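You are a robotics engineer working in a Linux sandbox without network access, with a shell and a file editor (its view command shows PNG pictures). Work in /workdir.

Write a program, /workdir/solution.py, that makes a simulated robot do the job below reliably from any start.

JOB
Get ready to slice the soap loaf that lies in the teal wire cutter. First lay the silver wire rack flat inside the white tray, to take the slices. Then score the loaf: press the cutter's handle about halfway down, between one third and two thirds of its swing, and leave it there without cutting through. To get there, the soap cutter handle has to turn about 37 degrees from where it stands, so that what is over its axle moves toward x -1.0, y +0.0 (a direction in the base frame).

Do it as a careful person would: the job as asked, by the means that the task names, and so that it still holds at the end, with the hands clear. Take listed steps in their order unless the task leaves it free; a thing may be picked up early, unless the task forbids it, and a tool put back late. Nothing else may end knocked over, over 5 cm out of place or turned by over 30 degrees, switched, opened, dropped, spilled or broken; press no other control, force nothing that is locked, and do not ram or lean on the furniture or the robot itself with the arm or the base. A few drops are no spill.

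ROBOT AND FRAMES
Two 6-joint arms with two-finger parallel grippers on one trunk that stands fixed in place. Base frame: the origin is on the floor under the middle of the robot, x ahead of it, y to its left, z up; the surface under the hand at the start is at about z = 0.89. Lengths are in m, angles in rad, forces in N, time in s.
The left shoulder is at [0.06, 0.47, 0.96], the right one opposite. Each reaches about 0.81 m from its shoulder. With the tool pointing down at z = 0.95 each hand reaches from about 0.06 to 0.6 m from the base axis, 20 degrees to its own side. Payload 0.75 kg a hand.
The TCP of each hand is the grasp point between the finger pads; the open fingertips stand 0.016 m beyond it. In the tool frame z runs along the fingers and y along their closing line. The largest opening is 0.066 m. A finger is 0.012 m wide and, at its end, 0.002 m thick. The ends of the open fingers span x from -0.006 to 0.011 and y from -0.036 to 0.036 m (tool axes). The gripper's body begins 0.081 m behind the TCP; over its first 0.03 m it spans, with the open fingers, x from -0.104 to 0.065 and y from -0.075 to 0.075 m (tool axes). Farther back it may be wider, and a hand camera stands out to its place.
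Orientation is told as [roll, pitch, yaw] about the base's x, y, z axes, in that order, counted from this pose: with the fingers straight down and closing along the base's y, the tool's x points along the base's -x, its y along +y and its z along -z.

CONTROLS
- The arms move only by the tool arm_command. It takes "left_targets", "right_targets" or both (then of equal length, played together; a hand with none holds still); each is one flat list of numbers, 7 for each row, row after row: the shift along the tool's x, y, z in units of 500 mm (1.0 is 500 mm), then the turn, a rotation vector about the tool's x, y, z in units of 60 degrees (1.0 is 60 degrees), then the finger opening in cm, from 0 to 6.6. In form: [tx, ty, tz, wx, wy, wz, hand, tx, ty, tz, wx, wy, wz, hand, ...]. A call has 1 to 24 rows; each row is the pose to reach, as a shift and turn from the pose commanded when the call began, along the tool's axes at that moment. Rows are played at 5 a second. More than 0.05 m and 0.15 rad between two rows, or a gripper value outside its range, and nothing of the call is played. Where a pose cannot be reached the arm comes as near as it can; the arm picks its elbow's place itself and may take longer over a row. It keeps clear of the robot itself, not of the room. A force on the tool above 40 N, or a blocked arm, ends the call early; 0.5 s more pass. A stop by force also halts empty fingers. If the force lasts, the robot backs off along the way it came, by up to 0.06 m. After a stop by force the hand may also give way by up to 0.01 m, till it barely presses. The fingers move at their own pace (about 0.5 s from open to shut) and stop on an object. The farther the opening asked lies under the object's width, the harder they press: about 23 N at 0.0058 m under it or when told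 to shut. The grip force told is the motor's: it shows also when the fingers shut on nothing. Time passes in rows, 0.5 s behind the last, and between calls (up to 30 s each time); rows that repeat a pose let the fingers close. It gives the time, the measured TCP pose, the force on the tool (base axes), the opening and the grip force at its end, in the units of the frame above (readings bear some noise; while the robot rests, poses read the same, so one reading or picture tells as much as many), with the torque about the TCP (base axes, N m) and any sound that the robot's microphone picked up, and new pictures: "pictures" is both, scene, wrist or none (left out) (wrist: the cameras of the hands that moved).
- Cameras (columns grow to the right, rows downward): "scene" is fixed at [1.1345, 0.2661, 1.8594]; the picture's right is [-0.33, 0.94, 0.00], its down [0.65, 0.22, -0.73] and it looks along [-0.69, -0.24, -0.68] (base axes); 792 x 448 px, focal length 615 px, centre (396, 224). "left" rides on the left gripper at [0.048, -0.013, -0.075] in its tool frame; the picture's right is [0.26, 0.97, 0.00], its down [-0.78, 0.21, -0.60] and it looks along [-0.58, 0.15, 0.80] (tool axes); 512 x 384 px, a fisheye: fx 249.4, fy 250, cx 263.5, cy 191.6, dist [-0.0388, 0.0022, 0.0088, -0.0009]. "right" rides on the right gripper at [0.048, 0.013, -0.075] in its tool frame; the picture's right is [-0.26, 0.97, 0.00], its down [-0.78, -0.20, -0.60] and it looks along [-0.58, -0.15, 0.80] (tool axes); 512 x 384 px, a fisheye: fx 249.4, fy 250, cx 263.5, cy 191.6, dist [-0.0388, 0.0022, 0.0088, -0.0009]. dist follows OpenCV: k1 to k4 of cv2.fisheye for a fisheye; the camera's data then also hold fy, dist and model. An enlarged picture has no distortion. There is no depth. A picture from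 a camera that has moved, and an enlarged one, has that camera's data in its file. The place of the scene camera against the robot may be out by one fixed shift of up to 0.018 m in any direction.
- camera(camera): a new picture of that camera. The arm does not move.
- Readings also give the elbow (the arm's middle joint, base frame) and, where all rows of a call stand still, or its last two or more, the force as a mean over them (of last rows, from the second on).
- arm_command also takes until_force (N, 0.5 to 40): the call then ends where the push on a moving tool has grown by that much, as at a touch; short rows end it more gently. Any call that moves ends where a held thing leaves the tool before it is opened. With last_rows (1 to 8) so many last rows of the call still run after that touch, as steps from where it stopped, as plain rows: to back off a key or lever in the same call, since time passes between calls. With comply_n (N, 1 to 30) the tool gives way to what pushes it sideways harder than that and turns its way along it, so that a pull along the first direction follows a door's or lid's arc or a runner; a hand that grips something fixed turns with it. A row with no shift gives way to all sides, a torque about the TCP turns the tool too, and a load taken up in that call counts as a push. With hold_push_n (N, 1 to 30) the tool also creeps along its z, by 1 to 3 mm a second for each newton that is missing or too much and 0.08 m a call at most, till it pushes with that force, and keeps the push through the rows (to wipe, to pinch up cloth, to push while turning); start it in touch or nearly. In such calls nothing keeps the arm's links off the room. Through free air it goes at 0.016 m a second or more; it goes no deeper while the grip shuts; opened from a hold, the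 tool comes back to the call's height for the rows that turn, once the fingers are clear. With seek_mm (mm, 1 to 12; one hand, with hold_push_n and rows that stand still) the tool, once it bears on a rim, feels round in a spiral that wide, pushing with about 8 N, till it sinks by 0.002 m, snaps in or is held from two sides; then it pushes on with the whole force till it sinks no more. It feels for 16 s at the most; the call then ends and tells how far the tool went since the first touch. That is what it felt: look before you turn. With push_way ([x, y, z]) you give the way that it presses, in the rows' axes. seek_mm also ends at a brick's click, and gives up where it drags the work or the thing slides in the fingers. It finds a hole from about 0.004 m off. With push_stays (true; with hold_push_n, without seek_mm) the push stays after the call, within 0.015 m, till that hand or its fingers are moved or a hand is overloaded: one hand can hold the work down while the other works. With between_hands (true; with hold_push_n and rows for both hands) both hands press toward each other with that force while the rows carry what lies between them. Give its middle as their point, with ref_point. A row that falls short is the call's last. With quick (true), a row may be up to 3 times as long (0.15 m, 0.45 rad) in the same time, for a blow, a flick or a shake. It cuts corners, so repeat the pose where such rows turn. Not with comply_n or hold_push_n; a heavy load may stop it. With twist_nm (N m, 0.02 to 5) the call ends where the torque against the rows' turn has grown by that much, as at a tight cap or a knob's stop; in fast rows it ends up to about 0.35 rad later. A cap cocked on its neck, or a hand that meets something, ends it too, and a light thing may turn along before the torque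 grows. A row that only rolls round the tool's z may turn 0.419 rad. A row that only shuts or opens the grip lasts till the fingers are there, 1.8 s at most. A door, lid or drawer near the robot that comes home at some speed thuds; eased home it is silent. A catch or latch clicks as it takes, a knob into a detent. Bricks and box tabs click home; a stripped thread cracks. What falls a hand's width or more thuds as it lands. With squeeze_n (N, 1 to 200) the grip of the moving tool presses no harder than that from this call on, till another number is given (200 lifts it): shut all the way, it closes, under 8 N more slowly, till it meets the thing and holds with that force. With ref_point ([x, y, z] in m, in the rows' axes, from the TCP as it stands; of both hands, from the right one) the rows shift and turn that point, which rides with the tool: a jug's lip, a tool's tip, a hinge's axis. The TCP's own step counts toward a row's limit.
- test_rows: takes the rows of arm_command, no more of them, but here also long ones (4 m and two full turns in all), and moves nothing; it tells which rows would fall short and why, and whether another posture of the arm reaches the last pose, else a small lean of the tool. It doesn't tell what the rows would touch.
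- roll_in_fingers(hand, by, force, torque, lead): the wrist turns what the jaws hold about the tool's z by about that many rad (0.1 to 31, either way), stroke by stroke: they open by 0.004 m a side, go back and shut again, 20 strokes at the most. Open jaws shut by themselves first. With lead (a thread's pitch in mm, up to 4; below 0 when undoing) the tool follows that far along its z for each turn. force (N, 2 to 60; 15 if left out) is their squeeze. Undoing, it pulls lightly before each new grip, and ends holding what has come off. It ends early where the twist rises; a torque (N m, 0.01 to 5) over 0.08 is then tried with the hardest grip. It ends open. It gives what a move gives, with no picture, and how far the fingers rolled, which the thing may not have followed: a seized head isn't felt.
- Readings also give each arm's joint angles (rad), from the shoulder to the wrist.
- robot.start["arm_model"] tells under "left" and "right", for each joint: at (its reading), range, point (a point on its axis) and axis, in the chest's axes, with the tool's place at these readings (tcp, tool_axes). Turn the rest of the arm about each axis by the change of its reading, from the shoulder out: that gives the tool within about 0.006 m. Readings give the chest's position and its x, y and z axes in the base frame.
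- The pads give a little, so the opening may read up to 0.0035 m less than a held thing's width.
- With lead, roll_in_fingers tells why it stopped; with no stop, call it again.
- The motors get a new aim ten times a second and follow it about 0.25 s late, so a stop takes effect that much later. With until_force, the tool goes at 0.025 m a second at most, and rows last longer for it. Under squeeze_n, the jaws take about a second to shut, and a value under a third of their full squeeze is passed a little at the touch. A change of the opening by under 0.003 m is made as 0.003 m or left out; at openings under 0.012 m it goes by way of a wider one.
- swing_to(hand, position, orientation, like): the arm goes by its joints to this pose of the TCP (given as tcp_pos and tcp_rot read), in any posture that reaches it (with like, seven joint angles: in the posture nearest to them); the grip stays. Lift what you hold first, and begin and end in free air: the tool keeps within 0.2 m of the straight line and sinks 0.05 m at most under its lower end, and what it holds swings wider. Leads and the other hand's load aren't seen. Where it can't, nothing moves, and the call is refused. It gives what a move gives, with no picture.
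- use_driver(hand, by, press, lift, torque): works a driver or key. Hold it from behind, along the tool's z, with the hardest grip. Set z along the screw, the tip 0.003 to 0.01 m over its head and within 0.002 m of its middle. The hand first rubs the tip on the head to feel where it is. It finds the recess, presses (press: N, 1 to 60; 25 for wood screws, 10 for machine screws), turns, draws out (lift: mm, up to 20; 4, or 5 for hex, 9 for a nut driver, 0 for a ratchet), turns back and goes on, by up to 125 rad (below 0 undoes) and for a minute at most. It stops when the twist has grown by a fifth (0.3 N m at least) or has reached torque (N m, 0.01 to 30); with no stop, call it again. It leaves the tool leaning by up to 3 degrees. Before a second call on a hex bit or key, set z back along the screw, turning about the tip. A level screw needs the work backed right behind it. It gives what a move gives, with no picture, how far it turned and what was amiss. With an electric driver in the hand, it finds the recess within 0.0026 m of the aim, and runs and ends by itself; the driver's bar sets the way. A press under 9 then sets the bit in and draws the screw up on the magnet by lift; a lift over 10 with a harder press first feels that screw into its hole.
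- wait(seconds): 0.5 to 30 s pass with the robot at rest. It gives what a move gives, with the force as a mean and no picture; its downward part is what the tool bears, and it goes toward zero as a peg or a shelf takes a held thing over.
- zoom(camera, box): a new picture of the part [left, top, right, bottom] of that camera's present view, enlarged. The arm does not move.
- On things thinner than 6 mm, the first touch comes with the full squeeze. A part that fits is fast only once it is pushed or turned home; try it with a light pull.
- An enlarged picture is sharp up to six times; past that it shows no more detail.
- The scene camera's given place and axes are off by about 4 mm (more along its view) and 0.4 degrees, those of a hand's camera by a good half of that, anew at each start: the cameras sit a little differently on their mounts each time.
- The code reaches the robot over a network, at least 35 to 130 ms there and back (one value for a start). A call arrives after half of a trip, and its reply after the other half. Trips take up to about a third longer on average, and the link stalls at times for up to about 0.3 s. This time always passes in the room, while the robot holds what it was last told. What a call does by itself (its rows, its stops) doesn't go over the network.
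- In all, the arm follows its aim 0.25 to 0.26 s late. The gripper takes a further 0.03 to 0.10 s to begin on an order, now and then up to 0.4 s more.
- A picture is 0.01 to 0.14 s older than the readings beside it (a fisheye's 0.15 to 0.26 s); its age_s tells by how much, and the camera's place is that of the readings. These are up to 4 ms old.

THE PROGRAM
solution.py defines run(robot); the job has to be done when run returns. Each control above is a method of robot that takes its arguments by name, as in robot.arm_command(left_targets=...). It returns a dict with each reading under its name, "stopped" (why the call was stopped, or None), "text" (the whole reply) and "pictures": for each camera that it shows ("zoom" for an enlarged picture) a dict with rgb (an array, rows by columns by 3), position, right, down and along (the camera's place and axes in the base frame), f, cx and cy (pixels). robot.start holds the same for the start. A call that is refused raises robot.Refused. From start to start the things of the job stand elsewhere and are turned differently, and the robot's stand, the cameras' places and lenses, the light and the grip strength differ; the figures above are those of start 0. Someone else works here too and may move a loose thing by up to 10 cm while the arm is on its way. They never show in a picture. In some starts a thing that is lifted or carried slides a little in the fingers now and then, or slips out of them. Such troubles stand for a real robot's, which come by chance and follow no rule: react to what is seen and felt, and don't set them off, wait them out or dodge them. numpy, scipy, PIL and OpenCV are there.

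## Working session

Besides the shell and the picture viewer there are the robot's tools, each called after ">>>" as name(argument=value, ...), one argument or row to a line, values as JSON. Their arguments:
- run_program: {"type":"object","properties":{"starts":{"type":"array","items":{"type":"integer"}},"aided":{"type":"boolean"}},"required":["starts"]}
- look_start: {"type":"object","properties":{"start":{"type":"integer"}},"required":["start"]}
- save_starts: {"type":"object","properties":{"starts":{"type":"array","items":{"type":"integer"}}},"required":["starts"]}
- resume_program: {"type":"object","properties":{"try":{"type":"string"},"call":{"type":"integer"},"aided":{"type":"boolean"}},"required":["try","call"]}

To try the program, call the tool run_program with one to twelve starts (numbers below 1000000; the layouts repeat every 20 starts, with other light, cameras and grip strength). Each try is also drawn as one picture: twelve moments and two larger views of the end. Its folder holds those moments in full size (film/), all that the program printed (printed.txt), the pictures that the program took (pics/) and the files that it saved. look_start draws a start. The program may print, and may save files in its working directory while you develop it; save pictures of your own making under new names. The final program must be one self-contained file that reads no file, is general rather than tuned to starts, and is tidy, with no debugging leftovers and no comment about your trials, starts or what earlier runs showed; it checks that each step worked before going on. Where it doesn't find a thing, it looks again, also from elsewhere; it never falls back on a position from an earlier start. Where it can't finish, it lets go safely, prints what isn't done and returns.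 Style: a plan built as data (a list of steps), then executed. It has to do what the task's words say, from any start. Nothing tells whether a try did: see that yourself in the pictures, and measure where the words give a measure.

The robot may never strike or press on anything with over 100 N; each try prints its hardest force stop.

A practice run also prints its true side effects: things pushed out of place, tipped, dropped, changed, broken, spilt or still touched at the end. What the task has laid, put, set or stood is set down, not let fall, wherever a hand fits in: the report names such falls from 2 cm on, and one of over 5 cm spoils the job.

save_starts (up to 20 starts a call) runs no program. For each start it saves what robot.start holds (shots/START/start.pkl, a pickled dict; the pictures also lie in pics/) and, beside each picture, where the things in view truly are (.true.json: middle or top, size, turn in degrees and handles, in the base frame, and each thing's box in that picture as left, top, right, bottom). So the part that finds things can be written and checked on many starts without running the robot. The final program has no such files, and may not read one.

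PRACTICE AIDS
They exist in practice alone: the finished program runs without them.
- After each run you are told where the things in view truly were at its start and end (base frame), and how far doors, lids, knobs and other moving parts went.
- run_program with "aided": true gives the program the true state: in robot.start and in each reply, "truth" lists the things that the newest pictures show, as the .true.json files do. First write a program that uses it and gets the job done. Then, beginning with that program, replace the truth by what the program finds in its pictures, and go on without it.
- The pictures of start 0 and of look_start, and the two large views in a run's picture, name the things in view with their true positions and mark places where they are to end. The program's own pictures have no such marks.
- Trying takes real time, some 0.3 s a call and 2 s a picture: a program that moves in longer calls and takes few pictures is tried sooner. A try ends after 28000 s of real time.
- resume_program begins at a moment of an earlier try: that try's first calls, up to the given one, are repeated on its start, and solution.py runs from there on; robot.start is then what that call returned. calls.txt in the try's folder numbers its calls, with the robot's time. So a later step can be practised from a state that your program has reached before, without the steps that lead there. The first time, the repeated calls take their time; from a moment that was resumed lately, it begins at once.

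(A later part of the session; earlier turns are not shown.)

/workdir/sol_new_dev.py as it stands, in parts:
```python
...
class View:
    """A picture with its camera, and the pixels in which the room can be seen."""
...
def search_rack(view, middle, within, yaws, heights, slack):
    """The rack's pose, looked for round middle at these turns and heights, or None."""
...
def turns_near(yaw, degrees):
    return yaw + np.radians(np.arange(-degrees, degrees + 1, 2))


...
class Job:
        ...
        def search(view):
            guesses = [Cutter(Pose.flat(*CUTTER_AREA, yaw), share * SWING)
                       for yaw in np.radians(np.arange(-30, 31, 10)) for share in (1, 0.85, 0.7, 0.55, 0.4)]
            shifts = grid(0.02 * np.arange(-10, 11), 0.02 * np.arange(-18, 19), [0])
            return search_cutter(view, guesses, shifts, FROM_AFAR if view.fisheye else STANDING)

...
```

```bash
cd /workdir && cat p2_arm.py p3_rack.py
```

```text
# ---------------------------------------------------------------- the arms

class Trouble(Exception):
    """A step did not work out."""


HAND_DOWN = np.diag([-1.0, 1.0, -1.0])
SHOULDERS = {"left": np.array([0.06, 0.47, 0.96]), "right": np.array([0.06, -0.47, 0.96])}
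UPPER_ARM, FOREARM, HAND = 0.306, 0.300, 0.2
BODY_CORNERS = np.array([[x, side * y, -0.081] for side in (-1, 1)
                         for x, y in [(-0.104, 0.025), (-0.035, 0.075), (0.035, 0.075), (0.065, 0.03)]])


class Arm:
    """One arm with its commanded pose (aim), its readings and its camera."""

    def __init__(self, robot, hand):
        self.robot, self.hand, self.reading = robot, hand, robot.start
        self.shoulder = SHOULDERS[hand]
        self.aim = self.pose
        self.park = self.pose.shifted(0.035 * UP)
        self.grip = min(MAX_OPEN, self.width)
        view = View(robot.start["pictures"][hand])
        self.tool_for_camera = view.pose.inverse() @ true_tool(view, self.pose, self.width)

    @property
    def pose(self):
        angles = self.reading[self.hand + "_tcp_rot"]
        return Pose(self.reading[self.hand + "_tcp_pos"], Rotation.from_euler("xyz", angles).as_matrix() @ HAND_DOWN)

    @property
    def width(self):
        return self.reading[self.hand + "_grip_width"]

    @property
    def sag(self):
        """How far the tool is under its aim."""
        return self.aim.p[2] - self.pose.p[2]

    def stretch(self, pose):
        return np.linalg.norm(pose.p - HAND * pose.R[:, 2] - self.shoulder)

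    def sag_at(self, pose):
        """The sag to expect at this next aim: on the way in, the elbow's friction lets the hand sink."""
        stretch = self.stretch(pose)
        inward = stretch < self.stretch(self.aim) - 0.008
        return max(self.sag, 0.09 * (stretch - 0.35)) if inward else self.sag

    def wrist_angles(self, pose):
        """Forearm roll, wrist bend and hand roll at this pose, elbow up."""
        wrist = pose.p - HAND * pose.R[:, 2] - self.shoulder
        d = np.linalg.norm(wrist)
        side = unit(np.cross(UP, wrist))
        droop = np.arccos(min(1, (FOREARM ** 2 + d ** 2 - UPPER_ARM ** 2) / (2 * FOREARM * d)))
        forearm = turn(droop * side) @ wrist / d
        _, y, z = pose.R.T
        hinge = np.cross(forearm, z)
        return (np.arctan2(z @ side, z @ np.cross(side, forearm)), np.arccos(np.clip(forearm @ z, -1, 1)),
                np.arctan2(np.cross(hinge, y) @ z, hinge @ y))

    def reaches(self, pose, limit):
        if not 0.15 < self.stretch(pose) < limit:
            return False
        roll, bend, twist = self.wrist_angles(pose)
        return abs(roll) < 2.6 and 0.2 < bend < 2.15 and abs(twist) < 2.7

    def drawn_in(self, pose, limit):
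        """This pose, brought toward the shoulder till the wrist is no farther from it than limit."""
        wrist = pose.p - HAND * pose.R[:, 2] - self.shoulder
        excess = np.linalg.norm(wrist[:2]) - np.sqrt(max(limit ** 2 - wrist[2] ** 2, 0.01))
        return pose.shifted(-max(excess, 0) * unit(wrist * [1, 1, 0]))

    def route(self, goals, step, hold=0):
        """Rows that lead from the aim straight through these goals, and rest there."""
        poses, at = [], self.aim
        for goal in goals:
            way = at.to(goal)
            n = int(np.ceil(max(np.linalg.norm(way[:3]) / step, np.linalg.norm(way[3:]) / min(0.13, 5 * step), 1)))
            poses += [self.drawn_in(at.nudged(way * k / n), 0.602) for k in range(1, n + 1)]
            at = goal
        return poses + poses[-1:] * hold

    def play(self, poses, grip=None, **options):
        """Run through these poses. Gives the reason of a stop, or None."""
        self.grip = self.grip if grip is None else float(np.clip(grip, 0, MAX_OPEN))
        for first in range(0, len(poses), 24):
            part, rows = poses[first:first + 24], []
            for pose in part:
                shift, rotvec = self.aim.to(pose).reshape(2, 3) @ self.aim.R
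                rows += [*shift / 0.5, *rotvec / (np.pi / 3), round(100 * self.grip, 3)]
            try:
                self.reading = self.robot.arm_command(**{self.hand + "_targets": [float(v) for v in rows]}, **options)
            except self.robot.Refused as refusal:
                return f"refused ({refusal})"
            self.aim, stopped = part[-1], self.reading["stopped"]
            off = self.aim.to(self.pose)
            note_move(self, off, stopped)
            if not stopped and (np.linalg.norm(off[:3]) > 0.05 or np.linalg.norm(off[3:]) > 0.25):
                stopped = "it fell short"
            if stopped:
                self.aim = self.pose
                return stopped
        return None

    def go(self, *goals, grip=None, step=0.03, hold=3):
        """Move through these goals; a stop on the way is trouble.

        In a stretched arm the joints' friction alone can read as the force limit, so there it goes on once, slowly.
        """
        poses = self.route(goals, step, hold)
        stopped = self.play(poses, grip)
        if stopped and "force" in stopped and self.stretch(self.pose) > 0.52:
            nearest = int(np.argmin([np.linalg.norm(pose.p - self.pose.p) for pose in poses]))
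            stopped = self.play(self.route(poses[nearest:], step / 2))
        if stopped:
            raise Trouble(f"the {self.hand} arm was stopped: {stopped}")

    def shift(self, by, **options):
        self.go(self.aim.shifted(by), **options)

    def withdraw(self, *goals, grip=None, step=0.03):
        """Move away through these goals; after a stop, take them up again one by one."""
        if self.play(self.route(goals, step, 1), grip):
            for goal in goals:
                if self.play(self.route([goal], step / 2, 1)):
                    return

        for _ in range(2):
            if not self.play([self.aim] * 4, opening):
                return

    def look(self):
        """A picture from the hand, and the tool's pose as that picture has it."""
        view = View(self.robot.camera(camera=self.hand)["pictures"][self.hand])
        tool = view.pose @ self.tool_for_camera
        hide_fingers(view, tool, self.width)
        return view, tool


# ---------------------------------------------------------------- holds

RACK_Z = TABLE_Z + RACK_HEIGHT
TRAY_Z = TABLE_Z + TRAY_HEIGHT
ANY_TURN = np.radians(np.arange(0, 180, 2))
RACK_BORDER = np.r_[grid(RACK_HALF_LENGTH * np.linspace(-1, 1, 11), [-RACK_HALF_WIDTH, RACK_HALF_WIDTH], [0]),
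                    grid([-RACK_HALF_LENGTH, RACK_HALF_LENGTH], [-0.02, 0.02], [0])]
CARRY_LIFT, SHIFT_LIFT = 0.035, 0.014  # over the tray's rim, and within it
LEAST_WIRE_WIDTH = 0.001


def turns_near(yaw, degrees):
    return yaw + np.radians(np.arange(-degrees, degrees + 1, 2))


def beyond_rim(tray, points):
    """How far each point lies outside the tray's rim; below zero inside it."""
    return (np.abs(tray.inverse()(points)[..., :2]) - TRAY_HALF).max(-1)


class Pinch:
    """A hold on the rack's middle wire or on its frame, so far along it, leaning from this side.

    Held at its very middle the rack hangs level and can be lifted; held elsewhere it can only be slid.
    """

    BITE = 0.0075

    def __init__(self, by_frame, side, along, lean):
        self.side, self.along, self.lean = side, along, lean
        self.point = np.array([along, side * RACK_HALF_WIDTH if by_frame else 0, 0])
        self.lifts = not self.point.any()
        self.opening = 0.02 if by_frame else 0.013
        # how far the fingertips pass the first wire that they meet
        self.depth = self.BITE + (0 if by_frame else WIRE_SPACING * np.sin(lean))

    @staticmethod
    def choices(by_frame, places, most_lean):
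        return [Pinch(by_frame, side, along, lean) for side in (-1, 1) for along in places
                for lean in np.radians(np.arange(0, most_lean + 1, 3))]

    def axes(self, rack, pitch, flip):
        """The tool's axes when it also leans along the wires by pitch."""
        inward = np.array([0, -self.side, 0])
        z = np.cos(pitch) * (np.sin(self.lean) * inward - np.cos(self.lean) * UP) + [np.sin(pitch), 0, 0]
        y = flip * (np.cos(self.lean) * inward + np.sin(self.lean) * UP)
        return rack.R @ np.column_stack([np.cross(y, z), y, z])

    def seat(self, rack, R, back=0.0):
        """The tool with these axes when it is so far short of having the wire between its fingertips."""
        return Pose(rack(self.point) - R @ [0.004, 0, 0.016 - self.BITE + back], R)

    def swung(self, held, rotvec):
        """The rack's place in the tool, turned about the pinched point (in the rack's axes)."""
        return held @ Pose(self.point - turn(rotvec) @ self.point, turn(rotvec))

    def squared(self, held):
        """The rack's place in the tool once the squeeze has rolled it square to the fingers."""
        return self.swung(held, [np.arctan(held.R[1, 2] / held.R[1, 1]), 0, 0])


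def plan_pinch(arm, rack, goal, pinches, tray, cutter):
    """The most upright of these pinches that takes the rack to its goal, with the tool's axes; or None."""
    options = []
    for pinch in pinches:
        on_rim = abs(beyond_rim(tray, rack(pinch.point))) < 0.015
        for pitch in np.radians(np.arange(-39, 40, 3)):
            cost = pitch ** 2 + 2 * pinch.lean ** 2 + 4 * abs(pinch.along) + on_rim
            options += [(cost, pinch, pitch, flip) for flip in (-1, 1)]
    end = Pose.flat(*goal.p + CARRY_LIFT * UP, rack.yaw + wrap_half(goal.yaw - rack.yaw))
    best, least = None, np.inf
    for cost, pinch, pitch, flip in sorted(options, key=lambda o: o[0]):
        if cost > least:
            break
        seat = pinch.seat(rack, pinch.axes(rack, pitch, flip))
        if angle_between(seat.R, arm.aim.R) > 2 or angle_between(seat.R, arm.park.R) > 2.3:
            continue
        if not (arm.reaches(seat, 0.582) and arm.reaches(seat.shifted(-0.03 * seat.R[:, 2]), 0.592)):
            continue
        last = end @ pinch.squared(seat.inverse() @ rack).inverse()
        later = [seat.nudged(seat.to(last) / 2), last]
        headroom = rack.inverse()(seat(BODY_CORNERS))[:, 2].min()
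        room = min(cutter.distance(pose(BODY_CORNERS)) for pose in [seat, *later])
        cost += 10 * max(0, 0.025 - headroom) + 10 * max(0, 0.04 - room) + 0.02 * abs(arm.wrist_angles(seat)[2])
        if cost < least and headroom > 0.008 and room > 0.01 and all(arm.reaches(pose, 0.61) for pose in later):
            best, least = (pinch, seat.R), cost
            DEBUG["plan"] = (pinch.lifts, pinch.side, pinch.along, round(np.degrees(pitch)), round(np.degrees(pinch.lean)), flip, round(headroom, 3), round(room, 3))
    return best


def nearer_place(arm, rack, tray, cutter):
    """Where to slide the rack so that it can be lifted: nearer to the arm, clear of the tray and the cutter."""
    def room(pose):
        return np.array([beyond_rim(tray, pose(RACK_BORDER)).min() - 0.01, cutter.distance(pose(RACK_BORDER))])

    needed = np.minimum(room(rack) - 0.001, 0.02)
    best, least = rack, np.inf
    for shift in grid(0.01 * np.arange(-24, 1), 0.02 * np.arange(-3, 3), [0]):
        for swing in wrap_half(tray.yaw - rack.yaw) * np.array([0, 0.5, 1]):
            path = [Pose(rack.p + share * shift, turn(share * swing * UP) @ rack.R) for share in (0.25, 0.5, 0.75, 1)]
            reach = np.linalg.norm((path[-1].p - arm.shoulder)[:2])
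            cost = max(reach, 0.56) + 0.2 * np.abs(shift).sum() + 0.02 * abs(swing)
            if cost < least and all((room(pose) >= needed).all() for pose in path):
                best, least = path[-1], cost
    return best


def bar_hold(cutter, along):
    """The left tool's pose on the handle's bar: from above and behind, with its camera looking along the bar."""
    rise, slant = np.radians([50, 25])
    z = np.array([np.sin(rise) * np.cos(slant), -np.sin(slant), -np.cos(rise) * np.cos(slant)])
    y = np.array([np.cos(rise), 0, np.sin(rise)])
    return Pose(cutter.handle(BAR + [0, along, 0]), cutter.pose.R @ np.column_stack([np.cross(y, z), y, z]))


# ---------------------------------------------------------------- the job

WORK_AREA = np.array([0.52, -0.25, 0.0])
CUTTER_AREA = np.array([0.6, 0.15, AXLE_Z])
LOOKOUTS = np.array([[0.1, 0.15, 0], [0.0, 0.2, 0], [0.05, 0.29, 0]])  # ahead of and inward from the parked hand


class Job:
    """What the robot knows of the things, and the steps that it can take.

    The tray and the cutter are kept as the scene camera has them, the rack as the right arm has it.
    """

    def __init__(self, robot):
        self.robot = robot
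        self.left, self.right = Arm(robot, "left"), Arm(robot, "right")
        self.overview = self.cutter = self.tray = self.rack = None
        self.offset = np.zeros(3)  # from the scene camera's frame to the right arm's
        self.pinch = self.axes = self.target = self.held = None
        self.along = self.handle_seen = None
        self.look_heights = deque([0.07, 0.11, 0.045])  # of the hand's first look at the rack; another after a miss

    # ------------------------------------------------------------ looking

    def scene(self):
        self.overview = View(self.robot.camera(camera="scene")["pictures"]["scene"])

    def close_up(self, middle, radius):
        """An enlarged scene picture of the level disc round middle."""
        ring = middle + radius * np.array([[np.cos(a), np.sin(a), 0] for a in np.arange(0, 6.28, 0.4)])
        pixels, size = self.overview.project(ring), self.overview.rgb.shape[1::-1]
        low = np.clip(pixels.min(0), 0, np.subtract(size, 60))
        high = np.clip(pixels.max(0), low + 60, size)
        return View(self.robot.zoom(camera="scene", box=[int(v) for v in (*low, *high)])["pictures"]["zoom"])

    def find(self, name, search, arm, middle):
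        """Search the scene picture, then enlarged parts of it, then this hand's pictures from several places."""
        found = search(self.overview)
        for shift in ([0, 0, 0], [0.12, -0.12, 0], [0.12, 0.12, 0]):
            found = found or search(self.close_up(middle + shift, 0.3))
        if found:
            return found
        try:
            for lookout in LOOKOUTS:
                arm.go(arm.park.shifted(lookout * [1, -np.sign(arm.shoulder[1]), 1]), grip=MAX_OPEN)
                view, _ = arm.look()
                view.pose = view.pose.shifted(-self.offset)
                found = search(view)
                if found:
                    return found
        finally:
            arm.withdraw(arm.park)
        raise Trouble(f"the {name} is not to be seen")

    def find_cutter(self):
        def search(view):
            guesses = [Cutter(Pose.flat(*CUTTER_AREA, yaw), share * SWING)
                       for yaw in np.radians(np.arange(-30, 31, 10)) for share in (1, 0.85, 0.7, 0.55, 0.4)]
            shifts = grid(0.02 * np.arange(-10, 11), 0.02 * np.arange(-18, 19), [0])
            return search_cutter(view, guesses, shifts, FROM_AFAR if view.fisheye else STANDING)
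< truncated lines 318-348 >
...):
            self.tray = search_tray(close, self.tray.p, 0.13, ANY_TURN) or self.tray
            note("tray MOVED", show(self.tray), DEBUG["tray"])

    def see_rack(self, wide=False):
        """Find the rack with the right hand's camera. Gives the tool's pose in that picture."""
        view, tool = self.right.look()
        nearby = [self.rack.shifted(self.rack.R @ by) for by in grid([0], 0.005 * np.arange(-4, 5), [-0.006, 0, 0.006])]
        heights = 0.009 * np.arange(-3, 4)
        self.rack = ((not wide and fit_rack(view, nearby, FREE))
                     or search_rack(view, self.rack.p, 0.05, turns_near(self.rack.yaw, 10), heights, FREE)
                     or search_rack(view, self.rack.p, 0.16, ANY_TURN, heights[1::2], FREE))
        if self.rack is None:
            self.look_heights.rotate()
            raise Trouble("the hand's camera does not see the rack")
        note("rack", show(self.rack), DEBUG["rack"])
        return tool

    # ------------------------------------------------------------ the rack

    def over_rim(self):
        return beyond_rim(self.tray.shifted(self.offset), self.rack(RACK_BORDER))

    def rack_crosses_rim(self):
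        return self.over_rim().min() < 0 < self.over_rim().max()

    def rack_lies_in_tray(self):
        return self.over_rim().max() < -0.012 and self.rack.tilt < np.radians(7)

    def rack_is_centred(self):
        return np.linalg.norm((self.rack.p - self.rack_goal().p)[:2]) < 0.026

    def rack_goal(self):
        return Pose.flat(*self.tray.p[:2], RACK_Z + TRAY_FLOOR, self.tray.yaw).shifted(self.offset)

    def above_tray(self, z, R):
        """A place where the right hand can turn freely."""
        return Pose([*self.rack_goal().p[:2], z], R)

    def choose_pinch(self):
        """Plan to lift the rack into the tray or, where it lies too far out for that, to slide it nearer."""
        tray = self.tray.shifted(self.offset)
        cutter = Cutter(self.cutter.pose.shifted(self.offset), self.cutter.angle)
        nearer = nearer_place(self.right, self.rack, tray, cutter)
        slides = Pinch.choices(True, [-0.055, -0.03, 0, 0.03, 0.055], 54) + Pinch.choices(False, [-0.095, 0.095], 21)
        if np.linalg.norm(nearer.p - self.rack.p) < 0.035:
            slides = []
        for pinches, target in [(Pinch.choices(False, [0], 15), self.rack_goal()), (slides, nearer),
                                (Pinch.choices(False, [0], 33), self.rack_goal())]:
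            found = plan_pinch(self.right, self.rack, target, pinches, tray, cutter)
            if found:
                self.target, (self.pinch, self.axes) = target, found
                note("plan", DEBUG["plan"], show(self.target))
                return
        raise Trouble("the rack is out of reach")

    def reach_over_rack(self):
        arm = self.right
        for k in range(4):
            self.choose_pinch()
            height = 0.04 if k else self.look_heights[0]
            over = arm.drawn_in(self.pinch.seat(self.rack, self.axes, 0.04).shifted(height * UP), 0.586)
            way = arm.aim.to(over)
            if k > 1 and np.linalg.norm(way[:3]) < 0.03 and np.linalg.norm(way[3:]) < 0.25:
                return
            detour = [self.above_tray(1.08, over.R)] if k == 0 or np.linalg.norm(way[3:]) > 0.8 else []
            if k == 0:
                detour.insert(0, self.above_tray(1.16, arm.aim.R))
            arm.go(*detour, over, grip=MAX_OPEN)
            self.see_rack(wide=k == 0)
        self.choose_pinch()

    def enter_rack(self):
        """Steer the open fingers round the wire by the hand's camera."""
        arm, pinch, planned = self.right, self.pinch, self.rack
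        hover = pinch.depth + 0.007
        arm.go(pinch.seat(self.rack, self.axes, hover + 0.012), grip=pinch.opening, step=0.015)
        for _ in range(18):
            tool = self.see_rack()
            if np.linalg.norm(self.rack.p - planned.p) > 0.03 or angle_between(self.rack.R, planned.R) > 0.17:
                raise Trouble("the rack has moved")
            x, y, z = tool.inverse()(pinch.seat(self.rack, tool.R).p)
            note("   miss", (1000 * np.array([x, y, z])).round(1), "lean", np.degrees(np.arcsin(tool.R.T @ self.rack.R[:, 2])).round())
            in_gap = abs(y) < pinch.opening / 2 - 0.001
            lined_up = abs(y) < pinch.opening / 5 and abs(x) < 0.005 and z < hover + 0.007
            if in_gap and abs(z) < 0.0025 and abs(x) < 0.007:
                return
            if in_gap or z > pinch.depth + 0.003:
                advance = z if lined_up or z < pinch.BITE else max(z - hover, 0)
                arm.shift(tool.R @ [x, y, advance], step=0.006, hold=2)
            else:
                arm.shift((0.012 + max(-arm.sag, 0)) * UP, step=0.012, hold=2)
        raise Trouble("the fingers do not get round the wire")

    def pinch_rack(self):
        arm = self.right
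        arm.set_grip(0)
        self.held = arm.pose.inverse() @ self.rack
        self.check_hold()
        note("pinched", arm.width, arm.reading["right_finger_force"], show(self.held), (1000 * self.held(self.pinch.point)).round(1))

    def check_hold(self):
        """Feel whether the wire is between the fingers, and look how the rack sits in them."""
        arm, pinch = self.right, self.pinch
        if not LEAST_WIRE_WIDTH < arm.width < 0.005:
            raise Trouble("the wire is not between the fingers")
        view, tool = arm.look()
        seen = fit_rack(view, [tool @ pinch.swung(self.held, [0, tip, 0]) for tip in 0.1 * np.arange(-3, 4)], FREE)
        note("   hold", seen and show(seen), DEBUG["rack"])
        if seen:
            held = tool.inverse() @ seen
            slid = held(pinch.point) - self.held(pinch.point)
            note("   slid", (slid * 1000).round(1), np.degrees(self.held.to(held)[3:]).round(1), arm.width)
            if abs(held(pinch.point)[1]) < 0.004:
                wire = held.R[:, 0]  # bare wires do not show a shift along them
                self.held = held.shifted(-(slid @ wire) * wire)
        self.rack = arm.pose @ self.held

    def match_frames(self):
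        """The pinched rack, seen by both cameras, tells how the scene camera sits against the arm."""
        self.follow_tray()
        expected = Pose.flat(*(self.rack.p - self.offset)[:2], RACK_Z, self.rack.yaw)
        close = self.close_up(expected.p, 0.18)
        seen = search_rack(close, expected.p, 0.04, turns_near(expected.yaw, 8), [0], LEVEL) or expected
        if beyond_rim(self.tray, seen(RACK_BORDER)).min() > -0.006:  # only on the table is its height known
            self.offset = self.rack.p - seen.p
            note("offset", self.offset.round(4), None if seen is expected else show(seen), DEBUG["rack"])

    def bring_rack(self, place):
        """Move the held rack to this place in short legs, making up for the arm's sag on each."""
        arm = self.right
        start, goal = arm.aim, place @ self.held.inverse()
        way = start.to(goal)
        legs = 1 + int(np.linalg.norm(way[:2]) / 0.03)
        for leg in range(1, legs + 4):
            at = start.nudged(way * min(leg / legs, 1))
            sag = arm.sag_at(Pose([*at.p[:2], arm.aim.p[2]], at.R))
            arm.go(Pose([*at.p[:2], goal.p[2] + np.clip(sag, 0, 0.035)], at.R), step=0.014, hold=1)
            if leg >= legs and arm.pose.p[2] > goal.p[2] - 0.005:
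                break
        self.rack = arm.pose @ self.held

    def move_rack(self):
        if self.pinch.lifts:
            self.carry_rack()
        else:
            self.slide_rack()

    def slide_rack(self):
        """Draw the rack over the table to its nearer place, while the hand comes upright."""
        start, squared = self.rack, self.pinch.squared(self.held)
        swing = wrap_half(self.target.yaw - start.yaw)
        roll = (self.held.inverse() @ squared).R
        for share in (0.25, 0.5, 0.75, 1):
            self.held = self.pinch.swung(self.held, Rotation.from_matrix(roll).as_rotvec() / 4)
            shift = share * (self.target.p - start.p) * [1, 1, 0] + 0.003 * UP
            self.bring_rack(Pose(start.p + shift, turn(share * swing * UP) @ start.R))

    def carry_rack(self):
        """Lift the rack and carry it level, low over the rim, to the tray's middle."""
        start, self.held = self.rack, self.pinch.squared(self.held)
        level = turn(start.yaw * UP) if self.rack_crosses_rim() else start.R
        inside = self.over_rim().max() < -TRAY_TAPER
        place = Pose([*start.p[:2], start.p[2] + SHIFT_LIFT if inside else RACK_Z + self.offset[2] + CARRY_LIFT], level)
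        for _ in range(16):
            self.bring_rack(place)
            self.check_hold()
            if angle_between(self.rack.R, place.R) > 0.1:
                self.bring_rack(place)
                self.check_hold()
            if angle_between(self.rack.R, place.R) > 0.17:
                raise Trouble("the rack does not hang level")
            if self.held(self.pinch.point)[2] > 0.0135 and not self.rack_crosses_rim():
                raise Trouble("the wire is sliding out of the fingers")
            if np.linalg.norm((self.rack_goal().p - place.p)[:2]) < 0.001:
                self.follow_tray()
            way, swing = (self.rack_goal().p - place.p) * [1, 1, 0], wrap_half(self.tray.yaw - place.yaw)
            if np.linalg.norm(way) < 0.001 and abs(swing) < 0.01:
                return
            moved = place.shifted(np.clip(way, -0.075, 0.075))
            place = Pose(moved.p, turn(np.clip(swing, -0.45, 0.45) * UP) @ moved.R)
            if self.cutter.distance(place(RACK_BORDER) - self.offset) < 0.02 and np.linalg.norm(way) > 0.001:
                place = moved
        raise Trouble("the rack does not get over the tray")

    def lower_rack(self):
        """Go down till the rack stands: it is at the floor's height, or the hand is held up."""
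        arm = self.right
        self.rack = arm.pose @ self.held
        floor = RACK_Z + self.offset[2] + TRAY_FLOOR * (self.over_rim().max() < 0)
        for _ in range(7):
            height = (arm.pose @ self.held).p[2] - floor
            note("height", round(height, 4))
            if height < 0.001 or arm.sag < -0.013 or arm.width < LEAST_WIRE_WIDTH:
                break
            if arm.play(arm.route([arm.aim.shifted(-max(height + arm.sag, 0.005) * UP)], 0.007, 1)):
                break
        arm.play([Pose(arm.pose.p, arm.aim.R)] * 2)

    def leave_rack(self):
        """Set down what the right hand holds, open it and take it out of the way."""
        arm = self.right
        if self.held is not None and arm.width > LEAST_WIRE_WIDTH:
            self.lower_rack()
        self.held = None
        if arm.grip == 0:
            arm.set_grip(0.01)
            if arm.width < 0.005:  # fingers that are wedged between two wires come free when shut
                arm.set_grip(0)
        if np.linalg.norm(arm.aim.p - arm.park.p) < 0.05:
            return
        out = Pose(arm.pose.p - 0.05 * arm.aim.R[:, 2] + 0.01 * UP, arm.aim.R)
        arm.withdraw(out, step=0.012)
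        arm.withdraw(out.shifted(0.05 * UP), self.above_tray(1.08, out.R), self.above_tray(1.16, arm.park.R), arm.park)

    # ------------------------------------------------------------ the handle

    def handle_is_halfway(self):
        return 0.39 < self.cutter.angle / SWING < 0.62

    def bar_miss(self, back):
        """From the left tool to its place this far short of the bar, by the hand's camera."""
        view, tool = self.left.look()
        guesses = [self.handle_seen.tilted(by) for by in grid(*3 * [[0, -0.08, 0.08]])]
        across = 0.008 * np.arange(-5, 6)
        seen = search_cutter(view, guesses, grid(across, [-0.02, 0, 0.02], across), FROM_HAND, least=0.4)
        if seen is None and back > 0:  # right at the bar little else shows, and the look before holds
            raise Trouble("the hand's camera does not see the handle")
        self.handle_seen = seen or self.handle_seen
        note("bar", seen and bar_hold(seen, self.along).p.round(4), DEBUG["cutter"])
        return bar_hold(self.handle_seen, self.along).p - back * tool.R[:, 2] - tool.p

    def reach_handle(self):
        arm = self.left
        reached = [along for along in (0.06, 0.09, 0.12) if arm.reaches(bar_hold(self.cutter, along), 0.58)]
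        self.along, self.handle_seen = min(reached, default=0.13), self.cutter
        hold = bar_hold(self.cutter, self.along)
        if not arm.reaches(hold, 0.6):
            raise Trouble("the handle is out of reach")
        arm.go(hold.shifted(-0.11 * hold.R[:, 2]), grip=MAX_OPEN)
        way = self.bar_miss(0.05)
        for _ in range(4):
            arm.shift(way, step=0.015)
            way = self.bar_miss(0.05)
            if abs(way @ hold.R[:, 1]) < 0.005 and np.linalg.norm(way) < 0.025:
                arm.shift(way + 0.05 * hold.R[:, 2], step=0.012, grip=0.05)
                return
        raise Trouble("the fingers do not line up with the handle")

    def grip_handle(self):
        arm = self.left
        way = self.bar_miss(0)
        way[1] = 0
        if np.linalg.norm(way) > 0.03:
            raise Trouble("the handle is not between the fingers")
        arm.shift(way, step=0.008, hold=2)
        arm.set_grip(0)
        if not 0.008 < arm.width < 0.025:
            raise Trouble("the fingers have not caught the handle")

    def press_handle(self):
        """Lead the bar along its arc till the hand's own travel shows half of the swing."""
        arm, cutter = self.left, self.cutter
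        origin = arm.pose.p - cutter.handle(BAR)

        def angle_at(pose):
            x, _, z = cutter.pose.inverse()(pose.p - origin)
            return np.arctan2(z, -x) - np.arctan2(BAR[2], -BAR[0])

        for _ in range(5):
            left_over = angle_at(arm.pose) - SWING / 2
            note("angle", np.degrees(angle_at(arm.pose)).round(1), arm.width)
            if arm.width < 0.006:
                raise Trouble("the handle has slipped from the fingers")
            if abs(left_over) < np.radians(3.5):
                return
            way = left_over + 0.035 * np.sign(left_over)  # the hand trails its aim
            angles = angle_at(arm.aim) - np.linspace(0, way, 2 + int(abs(way) / 0.035))[1:]
            arc = [Pose(origin + Cutter(cutter.pose, angle).handle(BAR), arm.aim.R) for angle in angles]
            arm.play(arm.route(arc, 0.02, 2))
        raise Trouble("the handle does not come down")

    def leave_handle(self):
        """Open the left hand without a jerk on the handle and take it out of the way."""
        arm = self.left
        if np.linalg.norm(arm.aim.p - arm.park.p) < 0.05:
            return
        slack = Pose(arm.pose.p + 0.004 * UP, arm.aim.R)
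        arm.withdraw(slack, step=0.008)
        arm.set_grip(0.056)
        out = slack.shifted(-0.09 * slack.R[:, 2] + 0.012 * UP)
        arm.withdraw(out, step=0.012)
        arm.withdraw(arm.park)
```

```bash
cd /workdir && cat p8_run.py; cat t18.py t19.py; cat build.sh final.py; ls runs; ls runs/030_start125 runs/030_start125/pics | head -50
```

```text
# ---------------------------------------------------------------- the plan

Stage = namedtuple("Stage", "goal look is_done is_neat steps let_go attempts")

PLAN = [
    Stage(goal="lay the wire rack flat inside the tray",
          look=Job.survey,
          is_done=Job.rack_lies_in_tray,
          is_neat=Job.rack_is_centred,
          steps=[Job.reach_over_rack, Job.enter_rack, Job.pinch_rack, Job.match_frames, Job.move_rack],
          let_go=Job.leave_rack,
          attempts=14),
    Stage(goal="press the cutter's handle halfway down",
          look=Job.find_cutter,
          is_done=Job.handle_is_halfway,
          is_neat=Job.handle_is_halfway,
          steps=[Job.reach_handle, Job.grip_handle, Job.press_handle],
          let_go=Job.leave_handle,
          attempts=4),
]


def carry_out(job, stage):
    """Look, act and let go, till a look shows that the stage is done or its attempts are used up.

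    What is done but not neat is touched up twice at most, while there are attempts to spare.
    """
    touch_ups = 2
    for attempts_left in range(stage.attempts, -1, -1):
        try:
            stage.look(job)
            if stage.is_done(job):
                if stage.is_neat(job) or touch_ups == 0 or attempts_left < 3:
                    return True
                touch_ups -= 1
            for step in stage.steps if attempts_left else []:
                note("==", step.__name__)
                step(job)
        except (Trouble, job.robot.Refused) as trouble:
            note("TROUBLE", trouble)
            print(f"Trouble: {trouble}")
        finally:
            stage.let_go(job)
    return False


def run(robot):
    job = Job(robot)
    for index, stage in enumerate(PLAN):
        if not carry_out(job, stage):
            print("Not done: " + "; ".join(later.goal for later in PLAN[index:]))
            return
        print(f"Done: {stage.goal}")
import json, glob, sys, numpy as np
from PIL import Image
import sol_new_dev as S
def load(f):
    d=json.load(open(f+'.json')); d['rgb']=np.array(Image.open(f+'.png').convert('RGB')); return S.View(d)
for d in sys.argv[1:]:
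    print(d)
    fs=sorted(f[:-4] for f in glob.glob(d+'/pics/*.png'))
    for sc,zo in [(a,b) for a,b in zip(fs,fs[1:]) if a.endswith('scene') and b.endswith('zoom')]:
        v,z=load(sc),load(zo)
        t0=S.search_tray(v,S.WORK_AREA+[-0.06,0,S.TRAY_Z],0.36,S.ANY_TURN,S.LEVEL)
        t=S.search_tray(z,t0.p,0.03,S.turns_near(t0.yaw,4)); dt=S.DEBUG['tray']
        a=S.search_rack(z,np.array([*t.p[:2],S.RACK_Z+S.TRAY_FLOOR]),0.13,S.ANY_TURN,[0],S.TILTED); da=S.DEBUG['rack']
        b=S.search_rack(v,S.WORK_AREA+[0.04,0,S.RACK_Z],0.36,S.ANY_TURN,[0],S.TILTED); db=S.DEBUG['rack']
        print(' ',sc[-9:],'tray',t.p[:2].round(3),'| near',a and (S.show(a),da,S.beyond_rim(t,a(S.RACK_BORDER)).max().round(3)),'| ov',b and S.show(b),db)
import json, glob, sys, numpy as np, cv2
from PIL import Image
import sol_new_dev as S
def load(f):
    d=json.load(open(f+'.json')); d['rgb']=np.array(Image.open(f+'.png').convert('RGB')); return S.View(d)
items=[('030_start125','001_scene','002_zoom'),('030_start125','017_scene','018_zoom'),('030_start125','176_scene','177_zoom'),('030_start124','001_scene','002_zoom'),('030_start124','107_scene','108_zoom'),('030_start124','175_scene','176_zoom')]
W=Image.new('RGB',(1536,768))
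for i,(d,sc,zo) in enumerate(items):
    v,z=load(f'runs/{d}/pics/{sc}'),load(f'runs/{d}/pics/{zo}')
    t0=S.search_tray(v,S.WORK_AREA+[-0.06,0,S.TRAY_Z],0.36,S.ANY_TURN,S.LEVEL); d0=S.DEBUG['tray']
    t=S.search_tray(z,t0.p,0.03,S.turns_near(t0.yaw,4)); print(d,sc,S.show(t0),d0,'\n    ',S.show(t),S.DEBUG['tray'])
    im=z.rgb.copy().astype(np.uint8)
    c=t(np.array([[a,b,0] for a,b in [(1,1),(1,-1),(-1,-1),(-1,1)]])*[*S.TRAY_HALF,0])
    cv2.polylines(im,[z.project(c).round().astype(np.int32)],True,(255,0,0),1)
    W.paste(Image.fromarray(im).resize((512,384)),((i%3)*512,(i//3)*384))
W.save('vtray.png')
cd /workdir; cat p1_vision.py p2_arm.py p3_rack.py p8_run.py p9_dev.py > solution.py
import re
src=''.join(open(f).read() for f in ['p1_vision.py','p2_arm.py','p3_rack.py','p8_run.py'])
lines=[l for l in src.split('\n') if not re.match(r'\s*(note\(|note_move\(|DEBUG)',l)]
out='\n'.join(lines)
assert 'DEBUG' not in out and 'note' not in out and 'show(' not in out and 'open(' not in out
compile(out,'solution.py','exec')
open('solution.py','w').write(out)
print(len(lines),'lines; longest',max(map(len,lines)))
002_start0
003_start13
004_start13
005_start0
005_start13
006_start0
006_start5
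007_start0
007_start1
007_start5
008_start0
008_start1
008_start5
009_start5
010_start0
010_start1
010_start11
010_start5
011_start2
011_start3
011_start4
011_start6
011_start7
011_start8
012_start10
012_start11
012_start12
012_start13
012_start14
012_start9
013_start15
013_start16
013_start17
013_start18
013_start19
014_start19
015_start10
019_start13
020_start4
021_start6
022_start18
023_start14
024_start100
024_start101
024_start104
024_start105
024_start111
024_start116
025_start102
025_start103
025_start106
025_start107
025_start108
025_start109
026_start101
026_start107
027_start107
028_start110
028_start112
028_start113
028_start114
028_start115
028_start117
028_start118
028_start119
028_start120
028_start121
028_start122
028_start123
029_start112
029_start114
029_start120
030_start124
030_start125
030_start126
030_start127
030_start128
030_start129
030_start130
030_start131
030_start132
030_start133
030_start134
030_start135
runs/030_start125:
calls.txt
film
film.png
pics
printed.txt
solution.py

runs/030_start125/pics:
000_left.json
000_left.png
000_right.json
000_right.png
000_scene.json
000_scene.png
001_scene.json
001_scene.png
002_zoom.json
002_zoom.png
006_right.json
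006_right.png
009_right.json
009_right.png
011_right.json
011_right.png
017_scene.json
017_scene.png
018_zoom.json
018_zoom.png
022_right.json
022_right.png
025_right.json
025_right.png
027_right.json
027_right.png
030_right.json
030_right.png
032_right.json
032_right.png
035_right.json
035_right.png
036_zoom.json
036_zoom.png
037_zoom.json
037_zoom.png
059_scene.json
059_scene.png
060_zoom.json
060_zoom.png
064_right.json
```

```bash
cd /workdir && sed -n '/def find_cutter/,/def see_rack/p' p3_rack.py; cat shots/5/pics/000_scene.true.json | head -120
```

```text
    def find_cutter(self):
        def search(view):
            guesses = [Cutter(Pose.flat(*CUTTER_AREA, yaw), share * SWING)
                       for yaw in np.radians(np.arange(-30, 31, 10)) for share in (1, 0.85, 0.7, 0.55, 0.4)]
            shifts = grid(0.02 * np.arange(-10, 11), 0.02 * np.arange(-18, 19), [0])
            return search_cutter(view, guesses, shifts, FROM_AFAR if view.fisheye else STANDING)

        self.scene()
        self.cutter = self.find("cutter", search, self.left, CUTTER_AREA)
        note("cutter", show(self.cutter.pose), round(np.degrees(self.cutter.angle), 1), DEBUG["cutter"])

    def survey(self):
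        """Find the cutter, the tray and the rack."""
        self.find_cutter()
        tray_area, rack_area = WORK_AREA + [-0.06, 0, TRAY_Z], WORK_AREA + [0.04, 0, RACK_Z]

        def tray_in(view):
            return search_tray(view, tray_area, 0.36, ANY_TURN, FREE if view.fisheye else LEVEL)

        def rack_in(view):
            heights, slack = (0.012 * np.arange(-1, 3), FREE) if view.fisheye else ([0], TILTED)
            return search_rack(view, rack_area, 0.36, ANY_TURN, heights, slack)

        tray = self.find("tray", tray_in, self.right, tray_area)
        tray = Pose.flat(*tray.p[:2], TRAY_Z, tray.yaw)
        close = self.close_up(tray.p, 0.24)
        self.tray = search_tray(close, tray.p, 0.03, turns_near(tray.yaw, 4)) or tray
        note("tray", show(tray), show(self.tray), DEBUG["tray"])
        rack = (self.rack and search_rack(close, self.rack_goal().p - self.offset, 0.13, ANY_TURN, [0], TILTED)
                or self.find("rack", rack_in, self.right, rack_area))
        self.rack = rack.shifted(self.offset)
        note("rack in scene", show(rack), DEBUG["rack"], "beyond rim", self.over_rim().max().round(3))

    def follow_tray(self):
        """Look whether the tray is still where it was, and find it anew if not."""
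        close = self.close_up(self.tray.p, 0.32)
        if not fit_tray(close, [self.tray]):
            self.tray = search_tray(close, self.tray.p, 0.13, ANY_TURN) or self.tray
            note("tray MOVED", show(self.tray), DEBUG["tray"])

    def see_rack(self, wide=False):
{"time_s": 0.0, "things": [{"name": "wire drying rack", "centre": [0.706, -0.147, 0.901], "size": [0.253, 0.114, 0.022], "yaw": -53.0, "tilt": 0, "foot_top_z": [0.89, 0.912], "box": [172, 273, 318, 355]}, {"name": "white drying tray", "top": [0.39, -0.2, 0.894], "size": [0.318, 0.218], "yaw": 90.0}, {"name": "soap cutter handle", "centre": [0.636, 0.2, 1.049], "handles": [[0.599, 0.2, 1.185]], "moves": "turns", "axis": [0.0, 1.0, 0.0], "pivot": [0.6, 0.2, 0.931], "now": 74.0, "shut_open": [0.0, 74.0], "box": [240, 249, 522, 448]}, {"name": "alcohol spray bottle trigger", "centre": [0.38, -0.509, 1.07], "handles": [[0.38, -0.503, 1.065]], "moves": "turns", "axis": [-1.0, 0.0, 0.0], "pivot": [0.38, -0.514, 1.093], "now": -0.0, "shut_open": [0.0, 20.0], "box": [286, 80, 296, 98]}, {"name": "alcohol spray bottle", "centre": [0.38, -0.54, 1.002], "size": [0.099, 0.052, 0.225], "yaw": -90.0, "tilt": 0, "foot_top_z": [0.89, 1.115], "box": [269, 57, 305, 149]}, {"name": "soap loaf", "centre": [0.471, 0.511, 0.939], "size": [0.256, 0.063, 0.098], "yaw": -166.0, "tilt": 0, "foot_top_z": [0.89, 0.987], "box": [622, 443, 634, 448]}, {"name": "eleventh wire peg", "centre": [0.559, 0.348, 1.138], "handles": [[0.559, 0.348, 1.138]], "moves": "turns", "axis": [0.28, 0.0, -0.96], "pivot": [0.563, 0.348, 1.123], "now": -0.0, "shut_open": [0.0, 360.0], "box": [487, 417, 501, 431]}, {"name": "soap loaf", "centre": [0.442, 0.604, 0.939], "size": [0.256, 0.063, 0.098], "yaw": -166.0, "tilt": 0, "foot_top_z": [0.89, 0.987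]}, {"name": "tenth wire peg", "centre": [0.559, 0.32, 1.138], "handles": [[0.559, 0.32, 1.138]], "moves": "turns", "axis": [0.28, 0.0, -0.96], "pivot": [0.563, 0.32, 1.123], "now": -0.0, "shut_open": [0.0, 360.0], "box": [474, 397, 482, 414]}, {"name": "ninth wire peg", "centre": [0.559, 0.291, 1.138], "handles": [[0.559, 0.291, 1.138]], "moves": "turns", "axis": [0.28, 0.0, -0.96], "pivot": [0.563, 0.291, 1.123], "now": 0.0, "shut_open": [0.0, 360.0], "box": [459, 383, 471, 397]}, {"name": "eighth wire peg", "centre": [0.559, 0.263, 1.138], "handles": [[0.559, 0.263, 1.138]], "moves": "turns", "axis": [0.28, 0.0, -0.96], "pivot": [0.563, 0.263, 1.123], "now": -0.0, "shut_open": [0.0, 360.0], "box": [444, 367, 458, 381]}, {"name": "seventh wire peg", "centre": [0.559, 0.234, 1.138], "handles": [[0.559, 0.234, 1.138]], "moves": "turns", "axis": [0.28, 0.0, -0.96], "pivot": [0.563, 0.234, 1.123], "now": -0.0, "shut_open": [0.0, 360.0], "box": [434, 350, 442, 366]}, {"name": "sixth wire peg", "centre": [0.559, 0.205, 1.138], "handles": [[0.559, 0.206, 1.138]], "moves": "turns", "axis": [0.28, 0.0, -0.96], "pivot": [0.563, 0.206, 1.123], "now": 0.0, "shut_open": [0.0, 360.0], "box": [420, 337, 431, 351]}, {"name": "drying tray", "centre": [0.39, -0.2, 0.901], "size": [0.33, 0.23, 0.022], "yaw": 90.0, "tilt": 0, "foot_top_z": [0.89, 0.912], "box": [285, 159, 456, 289]}, {"name": "fifth wire peg", "centre": [0.559, 0.177, 1.138], "handles": [[0.559, 0.177, 1.138]], "moves": "turns", "axis": [0.28, 0.0, -0.96], "pivot": [0.563, 0.177, 1.123], "now": 0.0, "shut_open": [0.0, 360.0], "box": [407, 323, 419, 337]}, {"name": "soap loaf", "centre": [0.519, 0.203, 0.954], "size": [0.256, 0.063, 0.098], "yaw": 90.0, "tilt": 90, "foot_top_z": [0.923, 0.986], "box": [376, 308, 517, 448]}]}
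```

View /workdir/vtray.png

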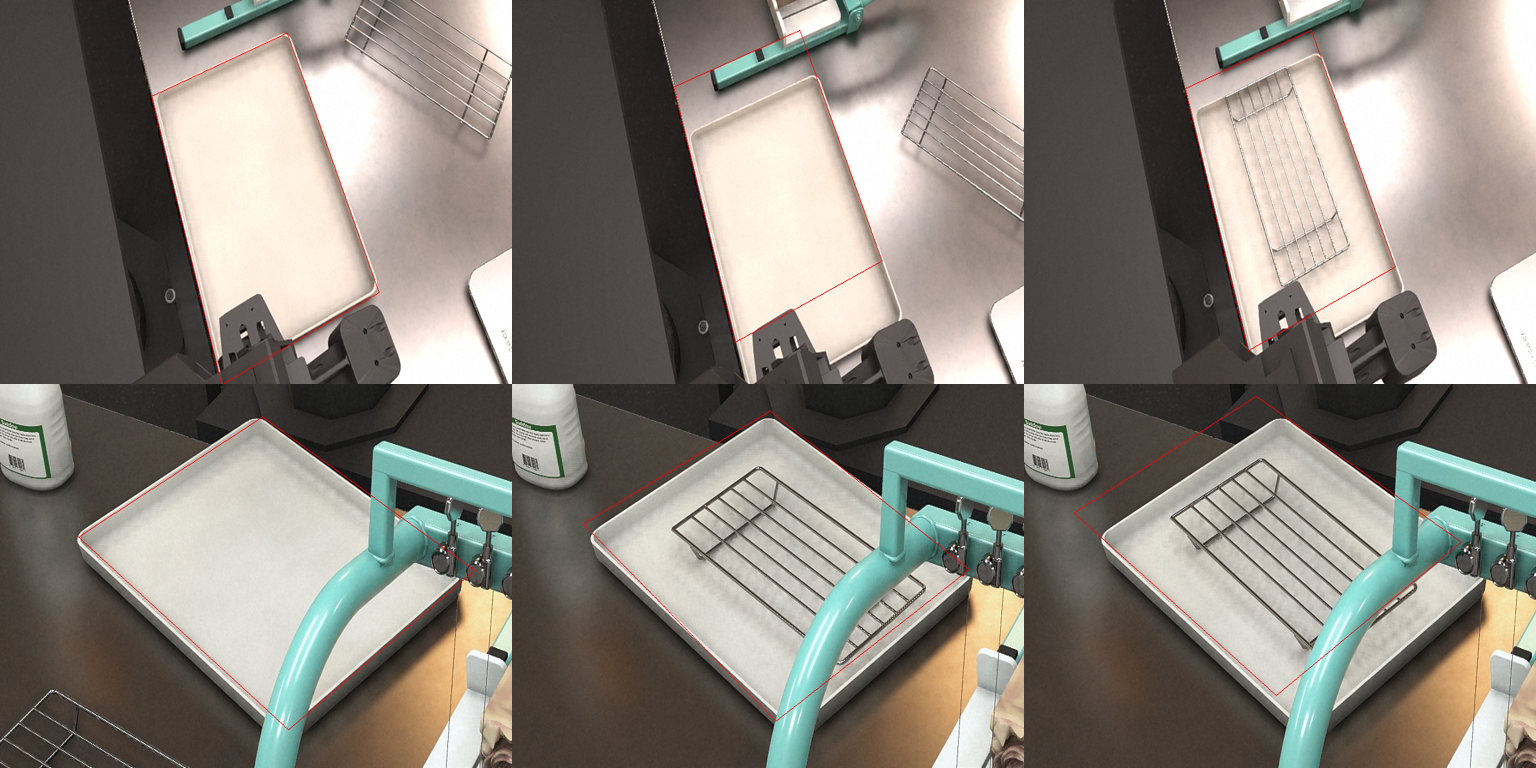

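```bash
cd /workdir && nproc && cat > mkset.py <<'EOF'
import json, glob, sys, os, pickle, re, numpy as np
from PIL import Image
from multiprocessing import Pool
import cv2; cv2.setNumThreads(1)
import sol_new_dev as S
def load(f):
    d=json.load(open(f+'.json')); d['rgb']=np.array(Image.open(f+'.png').convert('RGB')); return S.View(d)
def truth(layout):
    T={t['name']:t for t in json.load(open(f'shots/{layout}/pics/000_scene.true.json'))['things']}
    return T
def one(d):
    start=int(re.search(r'(\d+)$',d).group(1))
    T=truth(start%20) if not d.startswith('shots') else truth(start)
    fs=sorted(f[:-4] for f in glob.glob(d+'/pics/*.png'))
    scenes=[f for f in fs if f.endswith('scene')]
    if not scenes: return []
    v=load(scenes[0])
    rk=T.get('wire drying rack'); tr=T.get('drying tray')
    if not rk or not tr: print(d,'no truth'); return []
    c=np.array([*rk['centre'][:2],S.RACK_Z])
    r=S.search_rack(v,c,0.05,S.turns_near(np.radians(rk['yaw']),6),[0],S.LEVEL)
    if r is None: print(d,'no rack'); return []
    off=(r.p-c)*[1,1,0]
    t=np.array([*tr['centre'][:2],S.TRAY_Z])+off
    out=[]
    if d.startswith('shots'):
        return [dict(dir=d,scene=scenes[0],zoom=None,p=t,yaw=np.radians(tr['yaw']),off=off,start=start)]
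    for a,b in zip(fs,fs[1:]):
        if a.endswith('scene') and b.endswith('zoom'):
            out.append(dict(dir=d,scene=a,zoom=b,p=t,yaw=np.radians(tr['yaw']),off=off,start=start))
    return out
if __name__=='__main__':
    ds=sorted(glob.glob('runs/*'))+sorted(glob.glob('shots/*'))
    with Pool() as p: R=sum(p.map(one,ds),[])
    pickle.dump(R,open('trayset.pkl','wb'))
    print(len(R),sum(r['zoom'] is not None for r in R))
EOF
time python mkset.py
```

```text
2
runs/030_start126 no truth
shots/6 no truth
runs/011_start6 no truth
runs/014_start19 no rack
runs/021_start6 no truth
runs/025_start106 no truth
runs/027_start107 no rack
353 274
real	1m40.868s
user	3m14.075s
sys	0m0.626s
```

```bash
cd /workdir && python - <<'EOF'
import json
for n in (6,206,226,246):
    T=json.load(open(f'shots/{n}/pics/000_scene.true.json'))['things']
    print(n,[(t['name'],t.get('centre') or t.get('top'),t.get('yaw')) for t in T if 'tray' in t['name'] or 'rack' in t['name']])
for n in range(20):
    T=json.load(open(f'shots/{n}/pics/000_scene.true.json'))['things']
    print(n,[(t['name'][:5],t.get('centre') or t.get('top'),t.get('yaw')) for t in T if t['name'] in('drying tray','wire drying rack','white drying tray')],[t['pivot'] for t in T if t['name']=='soap cutter handle'])
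EOF
```

```text
6 [('wire drying rack', [0.661, -0.229, 0.901], -23.0), ('white drying tray', [0.383, -0.183, 0.894], 92.0)]
206 [('wire drying rack', [0.661, -0.229, 0.901], -23.0), ('white drying tray', [0.383, -0.183, 0.894], 92.0), ('drying tray', [0.383, -0.183, 0.901], 92.0)]
226 [('wire drying rack', [0.661, -0.229, 0.901], -23.0), ('white drying tray', [0.383, -0.183, 0.894], 92.0), ('drying tray', [0.383, -0.183, 0.901], 92.0)]
246 [('wire drying rack', [0.661, -0.229, 0.901], -23.0), ('white drying tray', [0.383, -0.183, 0.894], 92.0), ('drying tray', [0.383, -0.183, 0.901], 92.0)]
0 [('wire ', [0.649, -0.273, 0.901], -99.0), ('white', [0.39, -0.25, 0.894], 90.0), ('dryin', [0.39, -0.25, 0.901], 90.0)] [[0.6, 0.15, 0.931]]
1 [('wire ', [0.697, -0.253, 0.901], -92.0), ('white', [0.39, -0.3, 0.894], 90.0), ('dryin', [0.39, -0.3, 0.901], 90.0)] [[0.6, 0.1, 0.931]]
2 [('wire ', [0.676, -0.294, 0.901], -82.0), ('white', [0.39, -0.3, 0.894], 90.0), ('dryin', [0.39, -0.3, 0.901], 90.0)] [[0.6, 0.1, 0.931]]
3 [('wire ', [0.635, -0.175, 0.901], 84.0), ('white', [0.376, -0.272, 0.894], -94.0), ('dryin', [0.376, -0.272, 0.901], -94.0)] [[0.6, 0.2, 0.931]]
4 [('wire ', [0.669, -0.308, 0.901], 84.0), ('white', [0.4, -0.337, 0.894], -108.0), ('dryin', [0.4, -0.337, 0.901], -108.0)] [[0.6, 0.1, 0.931]]
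5 [('wire ', [0.706, -0.147, 0.901], -53.0), ('white', [0.39, -0.2, 0.894], 90.0), ('dryin', [0.39, -0.2, 0.901], 90.0)] [[0.6, 0.2, 0.931]]
6 [('wire ', [0.661, -0.229, 0.901], -23.0), ('white', [0.383, -0.183, 0.894], 92.0)] [[0.6, 0.25, 0.931]]
7 [('wire ', [0.652, -0.292, 0.901], 101.0), ('white', [0.422, -0.295, 0.894], 88.0), ('dryin', [0.422, -0.295, 0.901], 88.0)] [[0.6, 0.1, 0.931]]
8 [('wire ', [0.654, -0.24, 0.901], -126.0), ('white', [0.39, -0.25, 0.894], 90.0), ('dryin', [0.39, -0.25, 0.901], 90.0)] [[0.6, 0.15, 0.931]]
9 [('wire ', [0.634, -0.316, 0.901], -118.0), ('white', [0.39, -0.3, 0.894], 90.0), ('dryin', [0.39, -0.3, 0.901], 90.0)] [[0.6, 0.1, 0.931]]
10 [('wire ', [0.592, -0.219, 0.901], -96.0), ('white', [0.363, -0.239, 0.894], 96.0), ('dryin', [0.363, -0.239, 0.901], 96.0)] [[0.6, 0.15, 0.931]]
11 [('wire ', [0.663, -0.086, 0.901], -176.0), ('white', [0.39, -0.2, 0.894], 90.0), ('dryin', [0.39, -0.2, 0.901], 90.0)] [[0.6, 0.2, 0.931]]
12 [('wire ', [0.652, -0.235, 0.901], 150.0), ('white', [0.359, -0.305, 0.894], -85.0), ('dryin', [0.359, -0.305, 0.901], -85.0)] [[0.6, 0.1, 0.931]]
13 [('wire ', [0.684, -0.299, 0.901], -22.0), ('white', [0.39, -0.3, 0.894], 90.0), ('dryin', [0.39, -0.3, 0.901], 90.0)] [[0.6, 0.1, 0.931]]
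14 [('wire ', [0.61, -0.25, 0.901], -104.0), ('white', [0.369, -0.334, 0.894], -87.0), ('dryin', [0.369, -0.334, 0.901], -87.0)] [[0.6, 0.1, 0.931]]
15 [('wire ', [0.7, -0.302, 0.901], -48.0), ('white', [0.39, -0.3, 0.894], 90.0), ('dryin', [0.39, -0.3, 0.901], 90.0)] [[0.6, 0.1, 0.931]]
16 [('wire ', [0.659, -0.358, 0.901], -163.0), ('white', [0.355, -0.321, 0.894], 88.0), ('dryin', [0.355, -0.321, 0.901], 88.0)] [[0.6, 0.1, 0.931]]
17 [('wire ', [0.676, -0.22, 0.901], -103.0), ('white', [0.378, -0.295, 0.894], 79.0), ('dryin', [0.378, -0.295, 0.901], 79.0)] [[0.6, 0.15, 0.931]]
18 [('wire ', [0.672, -0.217, 0.901], -151.0), ('white', [0.371, -0.223, 0.894], -98.0), ('dryin', [0.371, -0.223, 0.901], -98.0)] [[0.6, 0.2, 0.931]]
19 [('wire ', [0.668, -0.293, 0.901], -76.0), ('white', [0.39, -0.3, 0.894], 90.0), ('dryin', [0.39, -0.3, 0.901], 90.0)] [[0.6, 0.1, 0.931]]
```

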